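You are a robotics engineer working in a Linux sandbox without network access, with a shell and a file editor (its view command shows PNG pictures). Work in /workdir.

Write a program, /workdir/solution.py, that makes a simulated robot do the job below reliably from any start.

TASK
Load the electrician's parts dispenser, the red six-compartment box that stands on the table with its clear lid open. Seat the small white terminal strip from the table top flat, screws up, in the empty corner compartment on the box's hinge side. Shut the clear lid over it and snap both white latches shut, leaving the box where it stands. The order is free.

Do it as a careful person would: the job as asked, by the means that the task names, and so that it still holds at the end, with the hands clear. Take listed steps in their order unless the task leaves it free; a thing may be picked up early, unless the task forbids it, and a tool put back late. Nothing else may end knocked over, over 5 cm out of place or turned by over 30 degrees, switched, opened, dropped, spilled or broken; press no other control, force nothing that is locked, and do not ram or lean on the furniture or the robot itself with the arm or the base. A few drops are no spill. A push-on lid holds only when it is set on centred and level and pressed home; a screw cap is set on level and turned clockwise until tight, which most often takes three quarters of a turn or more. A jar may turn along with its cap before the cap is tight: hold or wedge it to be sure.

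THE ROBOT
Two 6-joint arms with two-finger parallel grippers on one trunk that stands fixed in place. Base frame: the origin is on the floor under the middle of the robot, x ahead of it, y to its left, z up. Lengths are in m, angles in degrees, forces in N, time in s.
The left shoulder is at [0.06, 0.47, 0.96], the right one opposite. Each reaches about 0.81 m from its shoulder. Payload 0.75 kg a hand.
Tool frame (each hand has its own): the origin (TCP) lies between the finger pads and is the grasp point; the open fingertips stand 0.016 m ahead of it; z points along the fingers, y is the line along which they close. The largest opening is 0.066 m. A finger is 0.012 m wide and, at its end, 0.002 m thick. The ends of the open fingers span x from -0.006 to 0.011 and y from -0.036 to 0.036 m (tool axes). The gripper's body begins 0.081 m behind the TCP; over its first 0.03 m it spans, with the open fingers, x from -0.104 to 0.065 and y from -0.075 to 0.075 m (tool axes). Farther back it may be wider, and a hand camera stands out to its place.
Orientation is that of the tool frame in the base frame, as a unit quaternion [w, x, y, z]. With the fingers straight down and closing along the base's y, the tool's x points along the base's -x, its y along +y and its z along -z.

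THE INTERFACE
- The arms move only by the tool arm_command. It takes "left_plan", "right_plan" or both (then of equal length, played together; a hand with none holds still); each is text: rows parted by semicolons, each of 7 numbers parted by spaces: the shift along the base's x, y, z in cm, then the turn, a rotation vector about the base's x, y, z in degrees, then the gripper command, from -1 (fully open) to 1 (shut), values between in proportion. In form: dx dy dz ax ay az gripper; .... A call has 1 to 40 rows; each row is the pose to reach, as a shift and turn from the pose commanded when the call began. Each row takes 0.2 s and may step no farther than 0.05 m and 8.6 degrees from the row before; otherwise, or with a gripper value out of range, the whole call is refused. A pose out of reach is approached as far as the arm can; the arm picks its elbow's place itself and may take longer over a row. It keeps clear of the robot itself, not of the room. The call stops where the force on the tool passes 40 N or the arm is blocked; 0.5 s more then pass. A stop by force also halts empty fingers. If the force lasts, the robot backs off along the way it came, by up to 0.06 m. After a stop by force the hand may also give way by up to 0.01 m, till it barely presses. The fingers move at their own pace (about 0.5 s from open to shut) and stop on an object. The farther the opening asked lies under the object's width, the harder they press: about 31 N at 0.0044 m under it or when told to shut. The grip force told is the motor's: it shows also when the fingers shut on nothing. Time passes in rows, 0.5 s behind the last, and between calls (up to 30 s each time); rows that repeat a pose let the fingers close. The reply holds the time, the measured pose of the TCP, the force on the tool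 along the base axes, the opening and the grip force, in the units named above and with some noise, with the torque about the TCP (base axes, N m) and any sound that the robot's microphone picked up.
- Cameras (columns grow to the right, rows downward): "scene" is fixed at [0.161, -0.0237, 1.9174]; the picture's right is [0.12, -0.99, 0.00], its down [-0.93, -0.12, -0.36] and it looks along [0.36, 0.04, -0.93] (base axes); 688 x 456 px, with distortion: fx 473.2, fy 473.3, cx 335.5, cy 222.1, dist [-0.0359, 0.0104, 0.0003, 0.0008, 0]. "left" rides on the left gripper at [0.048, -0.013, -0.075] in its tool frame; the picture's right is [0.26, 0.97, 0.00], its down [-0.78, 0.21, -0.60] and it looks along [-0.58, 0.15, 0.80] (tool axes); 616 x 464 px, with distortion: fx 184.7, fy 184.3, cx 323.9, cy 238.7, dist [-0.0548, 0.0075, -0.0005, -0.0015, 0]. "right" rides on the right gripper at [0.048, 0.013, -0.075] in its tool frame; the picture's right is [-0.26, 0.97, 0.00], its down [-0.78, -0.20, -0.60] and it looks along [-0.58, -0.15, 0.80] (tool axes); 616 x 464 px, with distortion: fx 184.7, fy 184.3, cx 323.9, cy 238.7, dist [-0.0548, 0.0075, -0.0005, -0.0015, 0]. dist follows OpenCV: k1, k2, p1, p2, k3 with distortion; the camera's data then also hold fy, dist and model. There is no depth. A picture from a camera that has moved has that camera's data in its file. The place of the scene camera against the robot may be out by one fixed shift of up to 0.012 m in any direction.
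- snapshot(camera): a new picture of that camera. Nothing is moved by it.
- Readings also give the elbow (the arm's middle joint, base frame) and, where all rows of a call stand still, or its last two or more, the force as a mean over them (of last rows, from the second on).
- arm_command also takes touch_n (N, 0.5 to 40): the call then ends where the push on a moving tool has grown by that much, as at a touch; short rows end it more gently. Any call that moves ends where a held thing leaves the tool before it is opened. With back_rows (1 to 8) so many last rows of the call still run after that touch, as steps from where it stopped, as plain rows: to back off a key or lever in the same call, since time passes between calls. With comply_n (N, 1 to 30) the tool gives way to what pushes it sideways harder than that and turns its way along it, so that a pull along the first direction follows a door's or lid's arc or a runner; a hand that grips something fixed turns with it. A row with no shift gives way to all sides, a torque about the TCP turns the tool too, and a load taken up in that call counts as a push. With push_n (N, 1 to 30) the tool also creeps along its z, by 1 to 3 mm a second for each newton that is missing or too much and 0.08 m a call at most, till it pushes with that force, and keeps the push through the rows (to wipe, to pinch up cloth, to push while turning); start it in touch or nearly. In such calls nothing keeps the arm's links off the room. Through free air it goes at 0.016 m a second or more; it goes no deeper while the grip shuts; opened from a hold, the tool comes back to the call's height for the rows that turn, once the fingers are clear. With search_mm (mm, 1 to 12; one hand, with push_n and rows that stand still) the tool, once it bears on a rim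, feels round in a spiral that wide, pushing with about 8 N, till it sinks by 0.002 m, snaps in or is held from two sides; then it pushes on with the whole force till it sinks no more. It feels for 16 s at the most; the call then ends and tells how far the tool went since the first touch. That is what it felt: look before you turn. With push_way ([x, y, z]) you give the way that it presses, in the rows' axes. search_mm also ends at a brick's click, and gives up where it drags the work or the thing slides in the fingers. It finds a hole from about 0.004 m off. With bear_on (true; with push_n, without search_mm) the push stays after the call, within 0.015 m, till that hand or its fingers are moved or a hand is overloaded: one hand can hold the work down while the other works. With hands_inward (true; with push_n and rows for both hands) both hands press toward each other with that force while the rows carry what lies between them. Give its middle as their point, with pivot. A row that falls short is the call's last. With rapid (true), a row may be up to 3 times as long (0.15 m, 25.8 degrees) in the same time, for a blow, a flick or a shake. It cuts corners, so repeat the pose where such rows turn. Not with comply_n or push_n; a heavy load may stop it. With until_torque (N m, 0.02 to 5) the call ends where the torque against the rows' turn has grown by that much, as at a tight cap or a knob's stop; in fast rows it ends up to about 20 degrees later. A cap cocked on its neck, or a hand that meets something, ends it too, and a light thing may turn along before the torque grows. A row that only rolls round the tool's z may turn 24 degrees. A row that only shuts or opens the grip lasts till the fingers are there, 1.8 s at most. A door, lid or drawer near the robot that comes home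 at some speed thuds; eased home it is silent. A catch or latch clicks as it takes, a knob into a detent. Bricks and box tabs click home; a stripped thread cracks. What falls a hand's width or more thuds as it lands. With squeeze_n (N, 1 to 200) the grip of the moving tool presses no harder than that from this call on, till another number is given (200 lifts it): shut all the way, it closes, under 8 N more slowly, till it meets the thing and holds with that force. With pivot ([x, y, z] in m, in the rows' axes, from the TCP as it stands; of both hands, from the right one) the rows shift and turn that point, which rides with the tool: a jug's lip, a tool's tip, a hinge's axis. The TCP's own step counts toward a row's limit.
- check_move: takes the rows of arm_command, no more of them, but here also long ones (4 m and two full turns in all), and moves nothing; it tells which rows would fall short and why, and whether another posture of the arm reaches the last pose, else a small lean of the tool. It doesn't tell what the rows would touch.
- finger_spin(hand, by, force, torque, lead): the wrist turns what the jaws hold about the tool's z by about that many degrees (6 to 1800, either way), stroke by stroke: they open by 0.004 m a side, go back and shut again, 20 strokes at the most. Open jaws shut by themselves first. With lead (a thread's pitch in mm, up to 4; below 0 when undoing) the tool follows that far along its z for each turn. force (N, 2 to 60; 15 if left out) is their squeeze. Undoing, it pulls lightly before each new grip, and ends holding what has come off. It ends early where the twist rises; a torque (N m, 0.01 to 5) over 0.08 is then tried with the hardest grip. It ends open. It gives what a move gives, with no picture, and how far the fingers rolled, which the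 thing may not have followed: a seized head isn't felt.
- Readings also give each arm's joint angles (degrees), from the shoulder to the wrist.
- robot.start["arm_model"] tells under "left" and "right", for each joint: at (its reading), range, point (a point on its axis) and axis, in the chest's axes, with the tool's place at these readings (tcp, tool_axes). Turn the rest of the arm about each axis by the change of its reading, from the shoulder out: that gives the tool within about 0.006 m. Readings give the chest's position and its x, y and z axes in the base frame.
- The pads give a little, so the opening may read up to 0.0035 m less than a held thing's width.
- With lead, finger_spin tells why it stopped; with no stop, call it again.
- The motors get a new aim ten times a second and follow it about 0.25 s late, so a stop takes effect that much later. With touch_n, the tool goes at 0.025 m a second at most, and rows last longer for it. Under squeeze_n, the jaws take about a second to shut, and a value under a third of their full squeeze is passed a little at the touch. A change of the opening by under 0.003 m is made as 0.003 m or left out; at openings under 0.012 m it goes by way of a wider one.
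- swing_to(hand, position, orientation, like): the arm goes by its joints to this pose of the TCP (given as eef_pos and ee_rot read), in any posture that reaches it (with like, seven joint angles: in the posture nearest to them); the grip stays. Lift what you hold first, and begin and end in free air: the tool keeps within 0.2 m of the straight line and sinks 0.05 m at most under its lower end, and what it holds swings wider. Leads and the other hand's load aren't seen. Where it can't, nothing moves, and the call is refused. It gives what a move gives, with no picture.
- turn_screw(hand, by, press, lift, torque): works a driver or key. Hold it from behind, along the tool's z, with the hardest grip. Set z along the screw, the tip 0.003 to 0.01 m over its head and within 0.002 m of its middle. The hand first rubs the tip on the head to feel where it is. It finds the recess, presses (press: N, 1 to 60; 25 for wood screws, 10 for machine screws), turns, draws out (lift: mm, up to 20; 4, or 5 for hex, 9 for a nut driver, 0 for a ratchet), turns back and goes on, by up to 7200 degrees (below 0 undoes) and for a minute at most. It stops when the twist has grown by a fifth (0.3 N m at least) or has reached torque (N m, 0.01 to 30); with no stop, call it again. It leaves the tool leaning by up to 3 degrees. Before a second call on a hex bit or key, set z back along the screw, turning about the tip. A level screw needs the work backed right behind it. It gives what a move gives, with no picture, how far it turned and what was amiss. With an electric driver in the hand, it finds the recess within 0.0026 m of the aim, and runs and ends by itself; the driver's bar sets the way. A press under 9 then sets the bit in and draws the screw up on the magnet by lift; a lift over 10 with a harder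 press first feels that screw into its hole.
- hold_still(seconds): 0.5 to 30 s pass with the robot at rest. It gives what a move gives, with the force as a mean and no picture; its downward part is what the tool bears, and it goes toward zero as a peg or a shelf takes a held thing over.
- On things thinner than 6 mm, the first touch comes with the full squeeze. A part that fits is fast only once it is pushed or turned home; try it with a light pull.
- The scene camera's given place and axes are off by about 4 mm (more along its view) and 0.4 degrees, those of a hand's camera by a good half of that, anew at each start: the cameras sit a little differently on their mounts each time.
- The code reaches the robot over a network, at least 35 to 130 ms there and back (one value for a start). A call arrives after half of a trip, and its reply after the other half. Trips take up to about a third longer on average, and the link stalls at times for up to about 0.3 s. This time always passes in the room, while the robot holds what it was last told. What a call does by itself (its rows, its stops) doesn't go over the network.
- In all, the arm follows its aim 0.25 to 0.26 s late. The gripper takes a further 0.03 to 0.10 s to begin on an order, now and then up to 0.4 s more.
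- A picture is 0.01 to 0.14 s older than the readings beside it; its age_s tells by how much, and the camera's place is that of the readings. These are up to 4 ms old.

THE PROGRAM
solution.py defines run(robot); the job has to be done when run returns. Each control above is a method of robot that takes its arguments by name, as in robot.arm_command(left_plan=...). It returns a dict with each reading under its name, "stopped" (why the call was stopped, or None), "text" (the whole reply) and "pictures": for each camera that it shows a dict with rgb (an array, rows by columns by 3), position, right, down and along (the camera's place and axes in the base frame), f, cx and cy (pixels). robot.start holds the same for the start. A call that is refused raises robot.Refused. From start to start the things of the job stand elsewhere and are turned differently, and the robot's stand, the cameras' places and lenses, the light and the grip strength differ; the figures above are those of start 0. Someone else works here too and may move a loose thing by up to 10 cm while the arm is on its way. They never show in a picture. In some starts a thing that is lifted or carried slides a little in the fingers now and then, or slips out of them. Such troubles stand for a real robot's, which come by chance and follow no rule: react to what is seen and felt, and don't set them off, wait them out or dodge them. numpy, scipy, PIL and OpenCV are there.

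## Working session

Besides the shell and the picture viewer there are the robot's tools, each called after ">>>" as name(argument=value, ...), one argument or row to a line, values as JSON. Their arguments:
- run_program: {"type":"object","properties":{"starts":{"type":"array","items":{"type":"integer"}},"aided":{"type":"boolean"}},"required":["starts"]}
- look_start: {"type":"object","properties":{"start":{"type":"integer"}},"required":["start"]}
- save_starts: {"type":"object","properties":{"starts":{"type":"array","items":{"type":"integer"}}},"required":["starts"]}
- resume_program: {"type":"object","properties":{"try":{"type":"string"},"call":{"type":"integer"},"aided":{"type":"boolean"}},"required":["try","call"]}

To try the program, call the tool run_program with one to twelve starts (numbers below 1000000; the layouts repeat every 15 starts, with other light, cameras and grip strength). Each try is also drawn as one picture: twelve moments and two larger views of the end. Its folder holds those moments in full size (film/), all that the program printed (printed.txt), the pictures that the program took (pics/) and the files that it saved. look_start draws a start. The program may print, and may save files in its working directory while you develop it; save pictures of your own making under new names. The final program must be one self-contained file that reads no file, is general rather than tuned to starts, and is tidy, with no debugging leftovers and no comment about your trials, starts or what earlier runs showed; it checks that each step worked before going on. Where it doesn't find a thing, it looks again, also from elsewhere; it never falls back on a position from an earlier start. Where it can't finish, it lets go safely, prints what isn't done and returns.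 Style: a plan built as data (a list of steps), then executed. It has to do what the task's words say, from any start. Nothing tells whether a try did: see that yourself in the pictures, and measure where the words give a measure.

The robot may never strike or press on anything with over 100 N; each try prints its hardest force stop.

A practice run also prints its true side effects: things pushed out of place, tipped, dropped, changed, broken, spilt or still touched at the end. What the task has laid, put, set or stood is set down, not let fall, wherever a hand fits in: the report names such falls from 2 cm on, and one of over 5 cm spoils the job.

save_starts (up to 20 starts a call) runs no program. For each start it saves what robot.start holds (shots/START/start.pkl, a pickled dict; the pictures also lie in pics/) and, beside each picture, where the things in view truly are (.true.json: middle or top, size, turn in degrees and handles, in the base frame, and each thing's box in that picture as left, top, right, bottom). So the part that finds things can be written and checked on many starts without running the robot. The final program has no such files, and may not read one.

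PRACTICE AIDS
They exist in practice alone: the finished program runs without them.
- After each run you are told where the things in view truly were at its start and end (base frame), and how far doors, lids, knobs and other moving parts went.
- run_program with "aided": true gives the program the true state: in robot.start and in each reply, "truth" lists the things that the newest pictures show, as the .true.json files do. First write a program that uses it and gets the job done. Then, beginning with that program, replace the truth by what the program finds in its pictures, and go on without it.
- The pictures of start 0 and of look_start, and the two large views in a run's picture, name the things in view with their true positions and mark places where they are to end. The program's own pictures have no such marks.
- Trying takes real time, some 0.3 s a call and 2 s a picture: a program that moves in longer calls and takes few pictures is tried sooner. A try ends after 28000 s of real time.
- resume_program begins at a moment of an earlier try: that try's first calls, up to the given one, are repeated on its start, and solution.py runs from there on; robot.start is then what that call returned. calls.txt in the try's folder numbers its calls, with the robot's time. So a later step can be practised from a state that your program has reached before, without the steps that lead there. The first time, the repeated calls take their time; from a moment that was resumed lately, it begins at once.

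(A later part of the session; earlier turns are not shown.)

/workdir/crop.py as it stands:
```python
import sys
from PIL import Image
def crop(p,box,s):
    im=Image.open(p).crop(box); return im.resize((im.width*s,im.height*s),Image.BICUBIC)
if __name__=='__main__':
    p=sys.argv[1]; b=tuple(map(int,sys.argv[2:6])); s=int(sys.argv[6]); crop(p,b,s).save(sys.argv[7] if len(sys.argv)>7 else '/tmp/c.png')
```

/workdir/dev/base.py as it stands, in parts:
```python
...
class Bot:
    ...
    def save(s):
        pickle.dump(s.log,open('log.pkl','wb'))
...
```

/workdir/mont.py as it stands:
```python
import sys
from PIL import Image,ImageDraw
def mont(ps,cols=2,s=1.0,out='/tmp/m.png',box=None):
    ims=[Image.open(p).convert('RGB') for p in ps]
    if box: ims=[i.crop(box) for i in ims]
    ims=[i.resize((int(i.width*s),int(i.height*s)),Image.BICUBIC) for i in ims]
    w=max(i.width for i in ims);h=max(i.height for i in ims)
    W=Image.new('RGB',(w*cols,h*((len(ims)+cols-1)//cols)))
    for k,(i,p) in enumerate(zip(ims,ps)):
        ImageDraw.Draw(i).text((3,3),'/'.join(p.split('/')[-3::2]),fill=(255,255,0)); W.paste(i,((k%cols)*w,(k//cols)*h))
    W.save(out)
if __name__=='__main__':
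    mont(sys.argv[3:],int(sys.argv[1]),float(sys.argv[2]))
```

View /tmp/m.png

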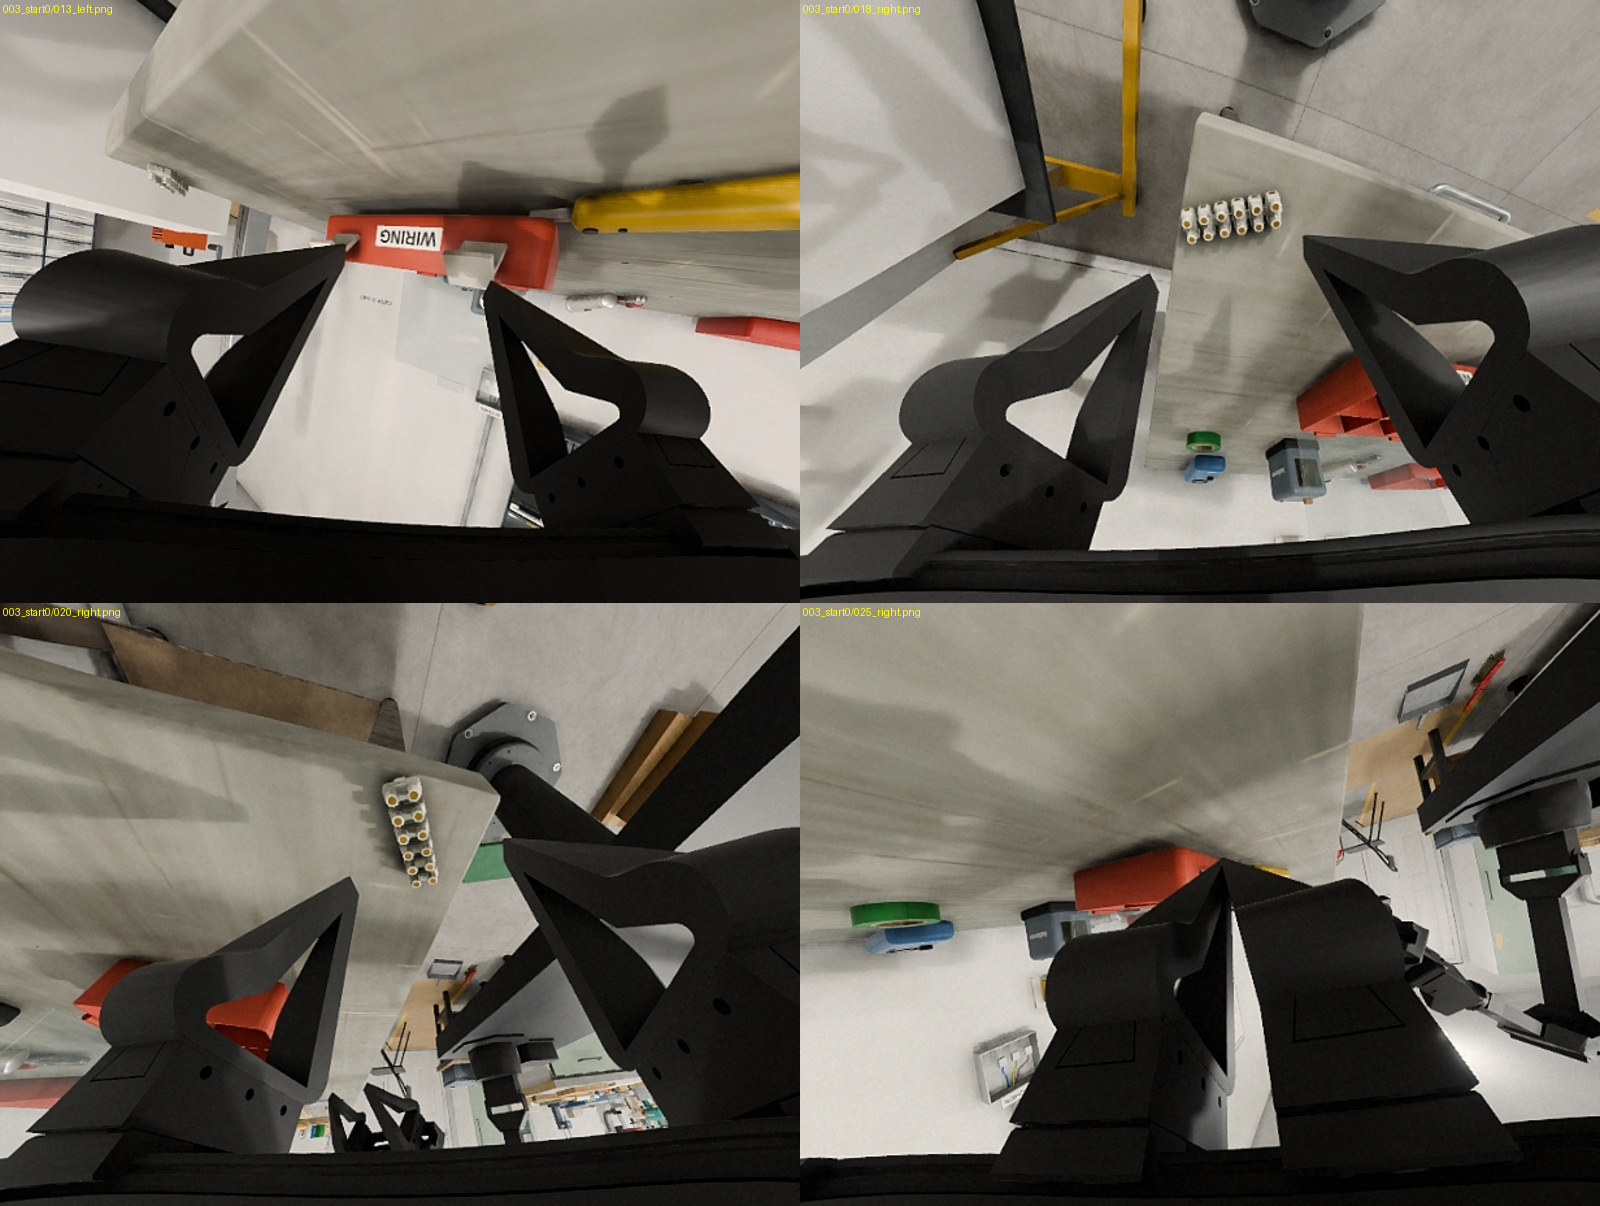

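View /workdir/runs/003_start0/film.png

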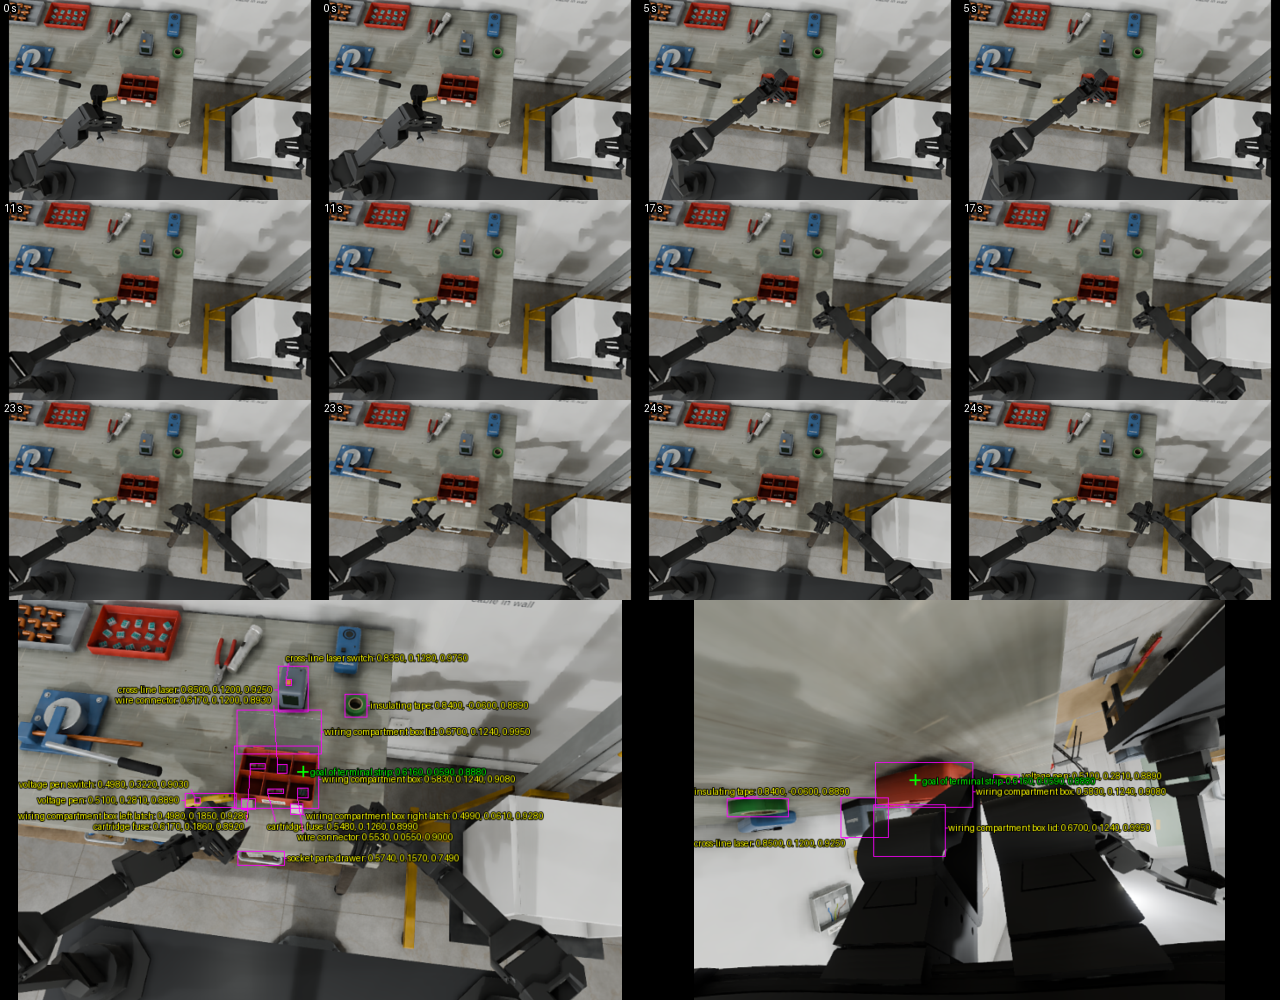

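```bash
cd /workdir; python3 -c "
from crop import *
P='runs/003_start0/pics/'
W=Image.new('RGB',(1600,1200))
W.paste(crop(P+'018_right.png',(280,130,390,200),7),(0,0))
W.paste(crop(P+'020_right.png',(270,120,360,230),5),(800,0))
W.paste(crop(P+'010_left.png',(270,180,380,260),5),(0,500))
W.paste(crop(P+'013_left.png',(230,140,460,240),4),(600,560))
W.paste(crop(P+'004_left.png',(180,60,290,150),3),(0,910))
W.save('/tmp/c.png')"
```

```text
(no output)
```

View /tmp/c.png

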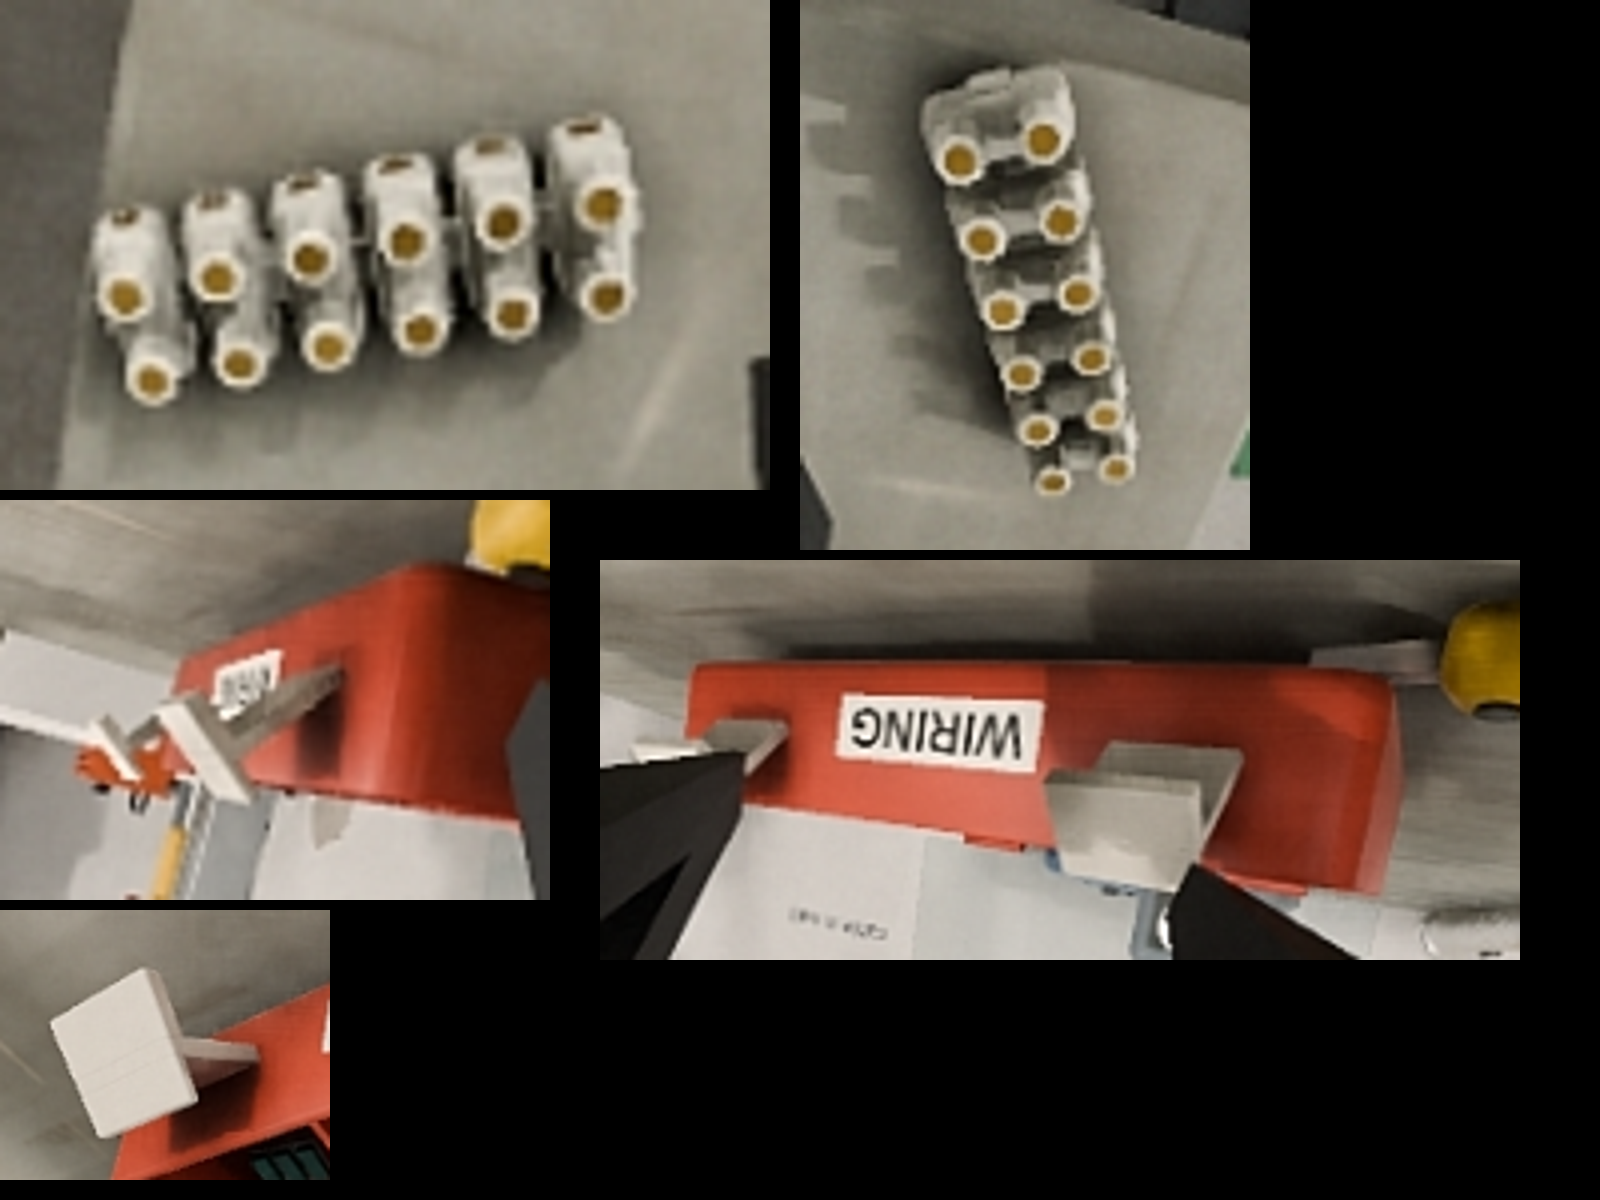

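```bash
cd /workdir/dev && cat > base.py <<'E'
import numpy as np, pickle, time
import cv2
from scipy.spatial.transform import Rotation as Rot
np.set_printoptions(precision=4,suppress=True,linewidth=160)
def unit(v):
    v=np.asarray(v,float); return v/np.linalg.norm(v)
def rv(v): return Rot.from_rotvec(np.radians(v)).as_matrix()
def torv(R): return np.degrees(Rot.from_matrix(R).as_rotvec())
def q2R(q): return Rot.from_quat([q[1],q[2],q[3],q[0]]).as_matrix()
def R2q(R): return np.roll(Rot.from_matrix(R).as_quat(),1)
def Ry(a):
    c,s=np.cos(np.radians(a)),np.sin(np.radians(a)); return np.array([[c,0,s],[0,1,0],[-s,0,c]])
def Rz(a):
    c,s=np.cos(np.radians(a)),np.sin(np.radians(a)); return np.array([[c,-s,0],[s,c,0],[0,0,1]])
def Rx(a):
    c,s=np.cos(np.radians(a)),np.sin(np.radians(a)); return np.array([[1,0,0],[0,c,-s],[0,s,c]])
DOWN=np.diag([-1.,1.,-1.])
def ori(az,tilt,roll=0):
    return Rz(az)@Ry(-tilt)@DOWN@Rz(roll)
SG={'left':-1,'right':1}
L1,L2,L3,OFF=np.hypot(.3,.06),.3,.1997,np.degrees(np.arctan(.2))
def sh(h): return np.array([.06,-.47*SG[h],.96])
def fk(h,q):
    s=SG[h]; A=Rz(s*q[0]); F=A@Ry(q[1]+q[2]); R=F@Rz(s*q[3])@Ry(q[4])@Rz(s*q[5])
    return sh(h)+L1*(A@Ry(q[1]+OFF))[:,2]+L2*F[:,2]+L3*R[:,2],R
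def ik(h,p,R,flip=False):
    s=SG[h]; w=p-L3*R[:,2]-sh(h); d=np.linalg.norm(w)
    if d>L1+L2: return None
    a=np.degrees(np.arctan2(w[1],w[0])); el=np.degrees(np.arctan2(np.hypot(w[0],w[1]),w[2]))
    up=el-np.degrees(np.arccos((L1*L1+d*d-L2*L2)/(2*L1*d))); fo=el+np.degrees(np.arccos((L2*L2+d*d-L1*L1)/(2*L2*d)))
    M=(Rz(a)@Ry(fo)).T@R; k=-1 if flip else 1
    b=k*np.degrees(np.arccos(np.clip(M[2,2],-1,1)))
    return np.array([s*a,up-OFF,fo-up+OFF,s*np.degrees(np.arctan2(k*M[1,2],k*M[0,2])),b,s*np.degrees(np.arctan2(k*M[2,1],-k*M[2,0]))])
class Bot:
    def __init__(s,robot):
        s.r=robot; s.last=robot.start; s.grip={'left':-1,'right':-1}; s.log=[]; s.n=0
        s.cmd={h:s.pose(h) for h in SG}
        s.keep('start',robot.start)
    def keep(s,tag,rep,**ex):
        if 'left_eef_pos' in rep: s.last=rep
        d=dict(rep); d['cmd']=dict(s.cmd); d['read']={k:v for k,v in s.last.items() if k!='pictures'}; d.update(ex)
        s.log.append((tag,d))
    def save(s):
        pickle.dump(s.log,open('log.pkl','wb'))
    def pose(s,h): return np.array(s.last[h+'_eef_pos']),q2R(s.last[h+'_ee_rot'])
    def q(s,h): return np.delete(s.last[h+'_joint angles'],2)
    def rows(s,dp,dr,g,step=0.03,astep=7,hold=0):
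        n=max(1,int(np.ceil(max(np.linalg.norm(dp)/step,np.linalg.norm(dr)/astep))))
        f=[(i+1)/n for i in range(n)]+[1]*hold
        return ';'.join(' '.join('%.3f'%x for x in [*(dp*100*t),*(dr*t),g]) for t in f)
    def shift(s,h,dp,dr=(0,0,0),g=None,step=0.03,hold=0,tag='',**kw):
        if g is not None: s.grip[h]=g
        dp=np.array(dp,float); dr=np.array(dr,float)
        rep=s.r.arm_command(**{h+'_plan':s.rows(dp,dr,s.grip[h],step,hold=hold)},**kw)
        s.cmd[h]=(s.cmd[h][0]+dp,rv(dr)@s.cmd[h][1])
        s.keep(tag,rep,hand=h); s.show(h,tag); return rep
    def to(s,h,p,R=None,**kw):
        p0,R0=s.cmd[h]
        if R is None: R=R0
        return s.shift(h,np.array(p)-p0,torv(R@R0.T),**kw)
    def go(s,h,p,R=None,**kw):
        p0,R0=s.pose(h)
        if R is None: R=R0
        return s.shift(h,np.array(p)-p0,torv(R@R0.T),**kw)
    def swing(s,h,p,R,tag=''):
        q=ik(h,np.array(p),R)
        rep=s.r.swing_to(hand=h,position=[float(x) for x in p],orientation=[float(x) for x in R2q(R)],like=[float(x) for x in np.insert(q,2,0)])
        s.cmd[h]=(np.array(p),R); s.keep(tag,rep,hand=h); s.show(h,tag); return rep
    def show(s,h,tag=''):
        r=s.last
        ex=[l for l in r['text'].split('\n') if not l.startswith(('time_s','left_','right_','chest','left joints','right joints'))]
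        print(len(s.log)-1,tag,h[0],'t',r['time_s'],r[h+'_eef_pos'],'lag',np.round((s.pose(h)[0]-s.cmd[h][0])*1000,1),'F',r[h+'_contact_force'],'w',r[h+'_gripper_width'],'q',s.q(h),r['stopped'] or '',ex or '')
    def snap(s,c,tag=''):
        rep=s.r.snapshot(camera=c); s.keep('snap '+c+' '+tag,rep)
        return rep['pictures'][c]
    def truth(s,name):
        for tag,d in s.log[::-1]:
            for x in d.get('truth') or []:
                if x['name']==name: return x
E
cat > e2.py <<'E'
def run(robot):
    b=Bot(robot)
    try:
        g=np.array(b.truth('empty corner of the wiring compartment box')['top']); st=np.array(b.truth('terminal strip')['centre'])
        R=ori(-48,33,180)
        b.swing('left',[0.40,0.26,1.12],R,'sw')
        b.snap('left')
        b.to('left',g+[-0.10,0.06,0.16],tag='a'); b.snap('left')
        b.to('left',g+[-0.06,0.04,0.11],tag='b'); b.snap('left')
        b.to('left',g+[-0.02,0.02,0.09],tag='c',g=0.45); b.snap('left'); b.snap('scene')
        b.swing('right',[0.42,-0.15,1.05],ori(50,35,170),'sw'); b.snap('right')
        b.to('right',[0.47,-0.06,1.0],ori(55,50,170),tag='d'); b.snap('right')
        b.to('right',[0.47,-0.06,1.02],ori(55,45,90),tag='d'); b.snap('right')
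        b.to('right',[0.40,-0.15,1.05],ori(55,50,20),tag='d'); 
        b.to('right',[0.47,-0.04,1.0],ori(55,50,0),tag='d'); b.snap('right')
        b.to('left',g+[-0.05,0.05,0.11],tag='e')
        for ax in range(3):
            for d in [1,1,1,1,-1,-1,-1,-1,-1,-1,-1,-1,1,1,1,1]:
                b.shift('left',np.eye(3)[ax]*0.003*d,tag='s%d'%ax)
        b.keep('hold',robot.hold_still(seconds=3),hand='left'); b.show('left')
    finally: b.save()
E
cat base.py e2.py > ../solution.py; python3 -c "
from base import *
print(ik('left',np.array([0.488, 0.2758, 0.9486]),ori(-80,55)))
g=np.array([.616,.059,.888])
for d in ([-0.10,0.06,0.16],[-0.06,0.04,0.11],[-0.02,0.02,0.09],[-.008,.008,.022]): print(ik('left',g+d,ori(-48,33,180)))
print(ik('left',np.array([0.40,0.26,1.12]),ori(-48,33,180)))
print(ik('right',np.array([0.42,-0.15,1.05]),ori(50,35,170)),ik('right',np.array([0.47,-0.06,1.0]),ori(55,50,170)),ik('right',np.array([0.47,-0.06,1.02]),ori(55,45,90)),ik('right',np.array([0.4,-0.15,1.05]),ori(55,50,20)))
"
```

```text
[   4.7353   17.9606  105.1178   65.1497   60.8147 -111.8434]
[ 35.1839  22.1955  67.7322   8.1908  57.9938 164.8358]
[ 34.4355  32.9333  59.682    8.9225  55.4473 163.4725]
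[ 33.8061  46.2658  39.6356   8.685   62.1784 163.946 ]
[ 34.1349  52.5444  40.7675   9.19    54.8066 162.9775]
[ 25.7986 -11.7631  97.6436  13.2686  63.7231 155.1451]
[ 39.0428   2.2879  96.1036   8.5148  47.4187 155.2039] [ 41.4581  17.4308  92.0173  26.6036  23.6129 136.5488] [41.8158 17.7959 84.9324 16.6862 34.173  66.6664] [ 37.6605  -5.4509 112.1051  29.3349  27.7759 -17.7857]
```

>>> run_program(
  starts=[0],
  aided=true,
)

```text
start 0: the program ran to its end; ended at 60 s after 68 calls; force stops 0; side effects: none; picture: runs/004_start0/film.png
truly, at the start (base frame, m): terminal strip middle [0.432, -0.13, 0.887], turned -64.0 degrees; empty corner of the wiring compartment box top [0.616, 0.059, 0.888], turned -90.0 degrees; wiring compartment box lid middle [0.67, 0.124, 0.995], turned to 91.9 degrees (shut 0.0, open 92.0); wiring compartment box left latch middle [0.498, 0.185, 0.928], turned to 45.5 degrees (shut 0.0, open 80.0); wiring compartment box right latch middle [0.499, 0.061, 0.928], turned to 45.3 degrees (shut 0.0, open 80.0); voltage pen switch middle [0.498, 0.322, 0.903], slid to 0.0 (shut 0.0, open 0.01); voltage pen middle [0.51, 0.281, 0.889], turned -74.0 degrees; cartridge fuse middle [0.548, 0.126, 0.899], turned -87.0 degrees; wire connector middle [0.553, 0.055, 0.9], turned -97.0 degrees; wiring compartment box middle [0.583, 0.124, 0.908], turned -90.0 degrees; cartridge fuse middle [0.617, 0.186, 0.892], turned -88.0 degrees; wire connector middle [0.617, 0.12, 0.893], turned -86.0 degrees
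truly, at the end (base frame, m): terminal strip middle [0.432, -0.13, 0.887], turned -64.0 degrees; empty corner of the wiring compartment box top [0.616, 0.06, 0.888], turned -90.0 degrees; wiring compartment box lid middle [0.67, 0.125, 0.995], turned to 92.0 degrees (shut 0.0, open 92.0); wiring compartment box left latch middle [0.498, 0.187, 0.928], turned to 45.5 degrees (shut 0.0, open 80.0); wiring compartment box right latch middle [0.499, 0.063, 0.928], turned to 45.2 degrees (shut 0.0, open 80.0); cartridge fuse middle [0.548, 0.127, 0.899], turned -87.0 degrees; wiring compartment box middle [0.583, 0.125, 0.908], turned -90.0 degrees; wire connector middle [0.553, 0.055, 0.9], turned -97.0 degrees; wire connector middle [0.617, 0.12, 0.893], turned -86.0 degrees; socket parts drawer middle [0.574, 0.157, 0.749], slid to 0.0 (shut 0.0, open 0.372); cross-line laser switch middle [0.835, 0.128, 0.975], slid to 0.0 (shut 0.0, open 0.024); cross-line laser middle [0.85, 0.12, 0.925], turned -90.0 degrees; insulating tape middle [0.84, -0.06, 0.889], turned -90.0 degrees; cable gland middle [0.95, 0.15, 0.895], turned -180.0 degrees
truly, parts that move: wiring compartment box lid turns from 0 (shut) to 92 (open) degrees: 91.9 at the start, 91.9 to 92 on the way, 92 at the end; wiring compartment box left latch turns from 0 (shut) to 80 (open) degrees: 45.5 at the start, 45.5 to 45.5 on the way, 45.5 at the end; wiring compartment box right latch turns from 0 (shut) to 80 (open) degrees: 45.3 at the start, 45.2 to 45.3 on the way, 45.2 at the end; voltage pen switch slides from 0 (shut) to 10 (open) mm: 0 at the start, 0 to 0 on the way, 0 at the end; socket parts drawer slides from 0 (shut) to 372 (open) mm: 0 at the start, 0 to 0 on the way, 0 at the end; pipe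 bender lever turns from 0 (shut) to 100 (open) degrees: 0 at the start, 0 to 0 on the way, 0 at the end; last length of the pipe in the bender turns from 0 (shut) to 30 (open) degrees: 0 at the start, 0 to 0 on the way, 0 at the end; cross-line laser switch slides from 0 (shut) to 24 (open) mm: 0 at the start, 0 to 0 on the way, 0 at the end
 [ -0.2  -1.8 -16.8] F [11.7, -9.0, 4.9] w 0.018 q [ 33.4  35.8  57.4   9.5  56.7 162.3]  
51 s1 l t 44.1 [0.5658, 0.1074, 0.9767] lag [ -0.2  -1.6 -21.3] F [14.6, -10.8, 3.0] w 0.018 q [ 33.   35.8  58.    9.7  56.6 161.9]  
52 s2 l t 44.8 [0.5657, 0.1076, 0.9765] lag [ -0.3  -1.4 -24.5] F [7.6, -4.9, -2.0] w 0.018 q [ 33.   35.8  58.1   9.7  56.6 161.9]  
53 s2 l t 45.6 [0.5648, 0.1082, 0.9763] lag [ -1.2  -0.8 -27.7] F [-3.9, 1.1, -6.2] w 0.018 q [ 33.   35.8  58.1   9.7  57.1 161.9]  
54 s2 l t 46.4 [0.5646, 0.1082, 0.9788] lag [ -1.4  -0.8 -28.2] F [-4.8, 2.7, -6.7] w 0.018 q [ 33.   35.8  57.6   9.7  57.6 161.9]  
55 s2 l t 47.1 [0.5646, 0.1081, 0.9818] lag [ -1.4  -0.9 -28.2] F [-5.1, 3.0, -7.1] w 0.018 q [ 33.   35.7  57.1   9.7  58.1 162. ]  
56 s2 l t 47.9 [0.5648, 0.108, 0.9821] lag [ -1.2  -1.  -24.9] F [8.2, -5.4, 0.1] w 0.018 q [ 33.   35.7  57.    9.7  58.1 162. ]  
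57 s2 l t 48.6 [0.5659, 0.1074, 0.9824] lag [ -0.1  -1.6 -21.6] F [16.5, -10.6, 3.8] w 0.018 q [ 33.   35.7  57.1   9.7  57.6 161.9]  
58 s2 l t 49.4 [0.5656, 0.1079, 0.9783] lag [ -0.4  -1.1 -22.7] F [15.5, -10.9, 3.6] w 0.018 q [ 33.   35.7  57.9   9.7  56.9 161.9]  
59 s2 l t 50.1 [0.5652, 0.1081, 0.9748] lag [ -0.8  -0.9 -23.2] F [16.4, -11.7, 3.7] w 0.018 q [ 33.   35.7  58.5   9.7  56.4 161.9]  
60 s2 l t 50.9 [0.5658, 0.1079, 0.9742] lag [ -0.2  -1.1 -20.8] F [13.7, -10.5, 4.3] w 0.018 q [ 33.   35.7  58.8   9.8  55.9 161.8]  
61 s2 l t 51.6 [0.5654, 0.1084, 0.9699] lag [ -0.6  -0.6 -22.1] F [15.1, -9.6, 3.4] w 0.018 q [ 33.   35.7  59.6   9.9  55.2 161.6]  
62 s2 l t 52.4 [0.5647, 0.1088, 0.9665] lag [ -1.3  -0.2 -22.5] F [16.5, -10.8, 3.6] w 0.018 q [ 33.   35.7  60.2   9.9  54.7 161.5]  
63 s2 l t 53.2 [0.5648, 0.1089, 0.9639] lag [ -1.2  -0.1 -22.1] F [15.1, -10.3, 2.9] w 0.018 q [ 33.   35.7  60.7  10.   54.1 161.4]  
64 s2 l t 53.9 [0.5647, 0.109, 0.964] lag [ -1.3   0.  -25. ] F [5.8, -5.5, -1.3] w 0.018 q [ 33.   35.7  60.7  10.   54.1 161.4]  
65 s2 l t 54.7 [0.5639, 0.1097, 0.965] lag [ -2.1   0.7 -27. ] F [-6.4, 3.3, -6.7] w 0.018 q [ 33.   35.7  60.5  10.   54.7 161.4]  
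66 s2 l t 55.4 [0.5636, 0.1094, 0.967] lag [ -2.4   0.4 -28. ] F [-5.2, 3.0, -5.8] w 0.018 q [ 33.   35.6  60.1  10.   55.2 161.4]  
67 s2 l t 56.2 [0.5639, 0.1091, 0.9697] lag [ -2.1   0.1 -28.3] F [-5.3, 2.9, -7.5] w 0.018 q [ 33.   35.6  59.6  10.   55.8 161.5]  
68  l t 59.7 [0.564, 0.109, 0.9713] lag [ -2.    0.  -26.7] F [-4.6, 3.2, -6.2] w 0.018 q [ 33.   35.5  59.4   9.9  55.8 161.5]
```

```bash
cd /workdir; head -32 runs/004_start0/printed.txt | cut -c1-190; P=runs/004_start0/pics; ls $P/*.png | tr '\n' ' '; python3 mont.py 2 1.2 $(ls $P/*left.png | tail -4) ; cp /tmp/m.png /tmp/m1.png;  python3 mont.py 2 1.2 $(ls $P/*right.png | tail -4)
```

```text
1 sw l t 2.2 [0.4026, 0.258, 1.1082] lag [  2.6  -2.  -11.8] F [11.5, -5.8, 6.6] w 0.066 q [ 26.  -10.   97.4  13.1  64.2 155. ]  
3 a l t 4.2 [0.5147, 0.1229, 1.0378] lag [ -1.3   3.9 -10.2] F [-14.2, 11.0, -6.9] w 0.066 q [ 34.9  22.3  69.3   8.5  57.5 164.5]  
5 b l t 5.5 [0.553, 0.0998, 0.9873] lag [ -3.    0.8 -10.7] F [-17.6, 11.6, -2.7] w 0.066 q [ 34.5  33.6  60.1   8.8  56.  163.8]  
7 c l t 6.5 [0.5944, 0.0798, 0.9674] lag [ -1.6   0.8 -10.6] F [-22.9, 14.4, -4.1] w 0.018 q [ 33.8  47.   40.    8.8  62.4 163.8]  
10 sw r t 9.4 [0.4198, -0.1521, 1.0481] lag [-0.2 -2.1 -1.9] F [-0.4, -2.2, 5.0] w 0.066 q [ 38.9   2.5  96.    8.4  47.9 155.1]  
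12 d r t 10.8 [0.4676, -0.0643, 0.9908] lag [-2.4 -4.3 -9.2] F [-11.8, -10.3, -0.1] w 0.066 q [ 41.3  17.6  92.8  25.8  24.1 137. ]  
14 d r t 14.1 [0.4691, -0.0624, 1.0116] lag [-0.9 -2.4 -8.4] F [-11.5, -11.0, -4.3] w 0.066 q [41.7 18.2 85.4 16.6 34.4 67.3]  
16 d r t 16.9 [0.4009, -0.1469, 1.034] lag [  0.9   3.1 -16. ] F [11.5, 10.8, 0.6] w 0.066 q [ 38.   -3.5 112.1  28.9  27.7 -17.2]  
17 d r t 18.5 [0.4665, -0.0425, 0.9914] lag [-3.5 -2.5 -8.6] F [-11.7, -11.1, -2.2] w 0.066 q [ 43.4  20.   89.1  22.1  24.3 -27.6]  
19 e l t 19.6 [0.5674, 0.1069, 0.9666] lag [  1.4  -2.1 -31.4] F [21.9, -14.4, 2.8] w 0.018 q [ 33.   37.1  57.5   9.8  56.8 161.9]  
20 s0 l t 20.4 [0.568, 0.1076, 0.9688] lag [ -1.   -1.4 -29.2] F [-5.1, 2.5, -6.7] w 0.018 q [ 32.9  36.9  57.5   9.8  56.7 161.8]  
21 s0 l t 21.1 [0.5705, 0.1078, 0.9736] lag [ -1.5  -1.2 -24.4] F [-9.8, 4.0, -5.8] w 0.018 q [ 32.7  36.9  56.8   9.8  57.  161.7]  
22 s0 l t 21.9 [0.5727, 0.1072, 0.9819] lag [ -2.3  -1.8 -16.1] F [-15.9, 7.7, -5.3] w 0.018 q [ 32.6  36.8  55.5   9.8  57.7 161.7]  
23 s0 l t 22.6 [0.5758, 0.1077, 0.9881] lag [-2.2 -1.3 -9.9] F [-20.6, 12.6, -5.3] w 0.018 q [ 32.5  37.   54.2   9.9  58.2 161.6]  
24 s0 l t 23.4 [0.5756, 0.1082, 0.9866] lag [  0.6  -0.8 -11.4] F [7.2, -4.8, 4.8] w 0.018 q [ 32.4  37.   54.4   9.9  58.1 161.6]  
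25 s0 l t 24.2 [0.5737, 0.1094, 0.978] lag [  1.7   0.4 -20. ] F [14.2, -9.0, 4.3] w 0.018 q [ 32.4  37.   55.8   9.9  57.5 161.6]  
26 s0 l t 24.9 [0.5717, 0.11, 0.9726] lag [  2.7   1.  -25.4] F [19.1, -11.0, 3.1] w 0.018 q [ 32.5  37.   56.7   9.9  57.2 161.5]  
27 s0 l t 25.7 [0.5672, 0.11, 0.9662] lag [  1.2   1.  -31.8] F [23.4, -13.5, 2.3] w 0.018 q [ 32.7  36.6  58.5   9.9  56.3 161.5]  
28 s0 l t 26.4 [0.5645, 0.1102, 0.9675] lag [  1.5   1.2 -30.5] F [22.2, -13.8, 1.4] w 0.018 q [ 32.9  35.9  59.5   9.9  55.9 161.5]  
29 s0 l t 27.2 [0.5609, 0.1103, 0.9669] lag [  0.9   1.3 -31.1] F [21.7, -12.4, 2.4] w 0.018 q [ 33.1  35.1  60.9   9.9  55.2 161.7]  
30 s0 l t 28.0 [0.5586, 0.1103, 0.9671] lag [  1.6   1.3 -30.9] F [22.4, -12.3, 2.1] w 0.018 q [ 33.2  34.6  61.7   9.8  54.9 161.8]  
31 s0 l t 28.7 [0.5549, 0.1103, 0.9676] lag [  0.9   1.3 -30.4] F [21.5, -12.5, 1.4] w 0.018 q [ 33.4  33.9  62.9   9.8  54.4 162. ]  
32 s0 l t 29.5 [0.5556, 0.1098, 0.9708] lag [ -1.4   0.8 -27.2] F [-3.9, 2.7, -5.5] w 0.018 q [ 33.4  33.8  62.5   9.7  54.6 162. ]  
33 s0 l t 30.2 [0.5567, 0.1089, 0.9743] lag [ -3.3  -0.1 -23.7] F [-8.4, 4.8, -5.7] w 0.018 q [ 33.4  33.8  61.9   9.7  54.8 162. ]  
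34 s0 l t 31.2 [0.56, 0.1086, 0.982] lag [ -3.   -0.4 -16. ] F [-15.9, 8.5, -5.7] w 0.018 q [ 33.3  33.8  60.7   9.7  55.2 162. ]  
35 s0 l t 31.9 [0.5631, 0.1097, 0.9877] lag [ -2.9   0.7 -10.3] F [-20.1, 10.4, -4.4] w 0.018 q [ 33.   33.9  59.7   9.8  55.7 161.8]  
36 s1 l t 32.7 [0.5641, 0.111, 0.9879] lag [ -1.9  -1.  -10.1] F [-1.0, -0.4, 2.8] w 0.018 q [ 32.8  33.9  59.6   9.9  55.8 161.5]  
37 s1 l t 33.4 [0.5636, 0.1138, 0.9824] lag [ -2.4  -1.2 -15.6] F [9.8, -7.1, 4.3] w 0.018 q [ 32.6  33.9  60.4  10.1  55.6 161.1]  
38 s1 l t 34.2 [0.5641, 0.116, 0.9801] lag [ -1.9  -2.  -17.9] F [11.5, -9.0, 3.7] w 0.018 q [ 32.3  34.   60.8  10.3  55.5 160.8]  
39 s1 l t 35.0 [0.5652, 0.1193, 0.9772] lag [ -0.8  -1.7 -20.8] F [13.8, -9.4, 3.8] w 0.018 q [ 32.   34.   61.2  10.5  55.4 160.4]  
40 s1 l t 35.7 [0.565, 0.1194, 0.9768] lag [ -1.    1.4 -21.2] F [-2.1, 2.4, -2.2] w 0.018 q [ 32.   33.9  61.3  10.5  55.3 160.4]  
41 s1 l t 36.5 [0.5659, 0.1176, 0.981] lag [ -0.1   2.6 -17. ] F [-11.5, 9.3, -5.0] w 0.018 q [ 32.1  33.9  60.7  10.4  55.4 160.6]  
runs/004_start0/pics/000_left.png runs/004_start0/pics/000_right.png runs/004_start0/pics/000_scene.png runs/004_start0/pics/002_left.png runs/004_start0/pics/004_left.png runs/004_start0/pics/007_left.png runs/004_start0/pics/009_left.png runs/004_start0/pics/010_scene.png runs/004_start0/pics/012_right.png runs/004_start0/pics/014_right.png runs/004_start0/pics/017_right.png runs/004_start0/pics/020_right.png 
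```

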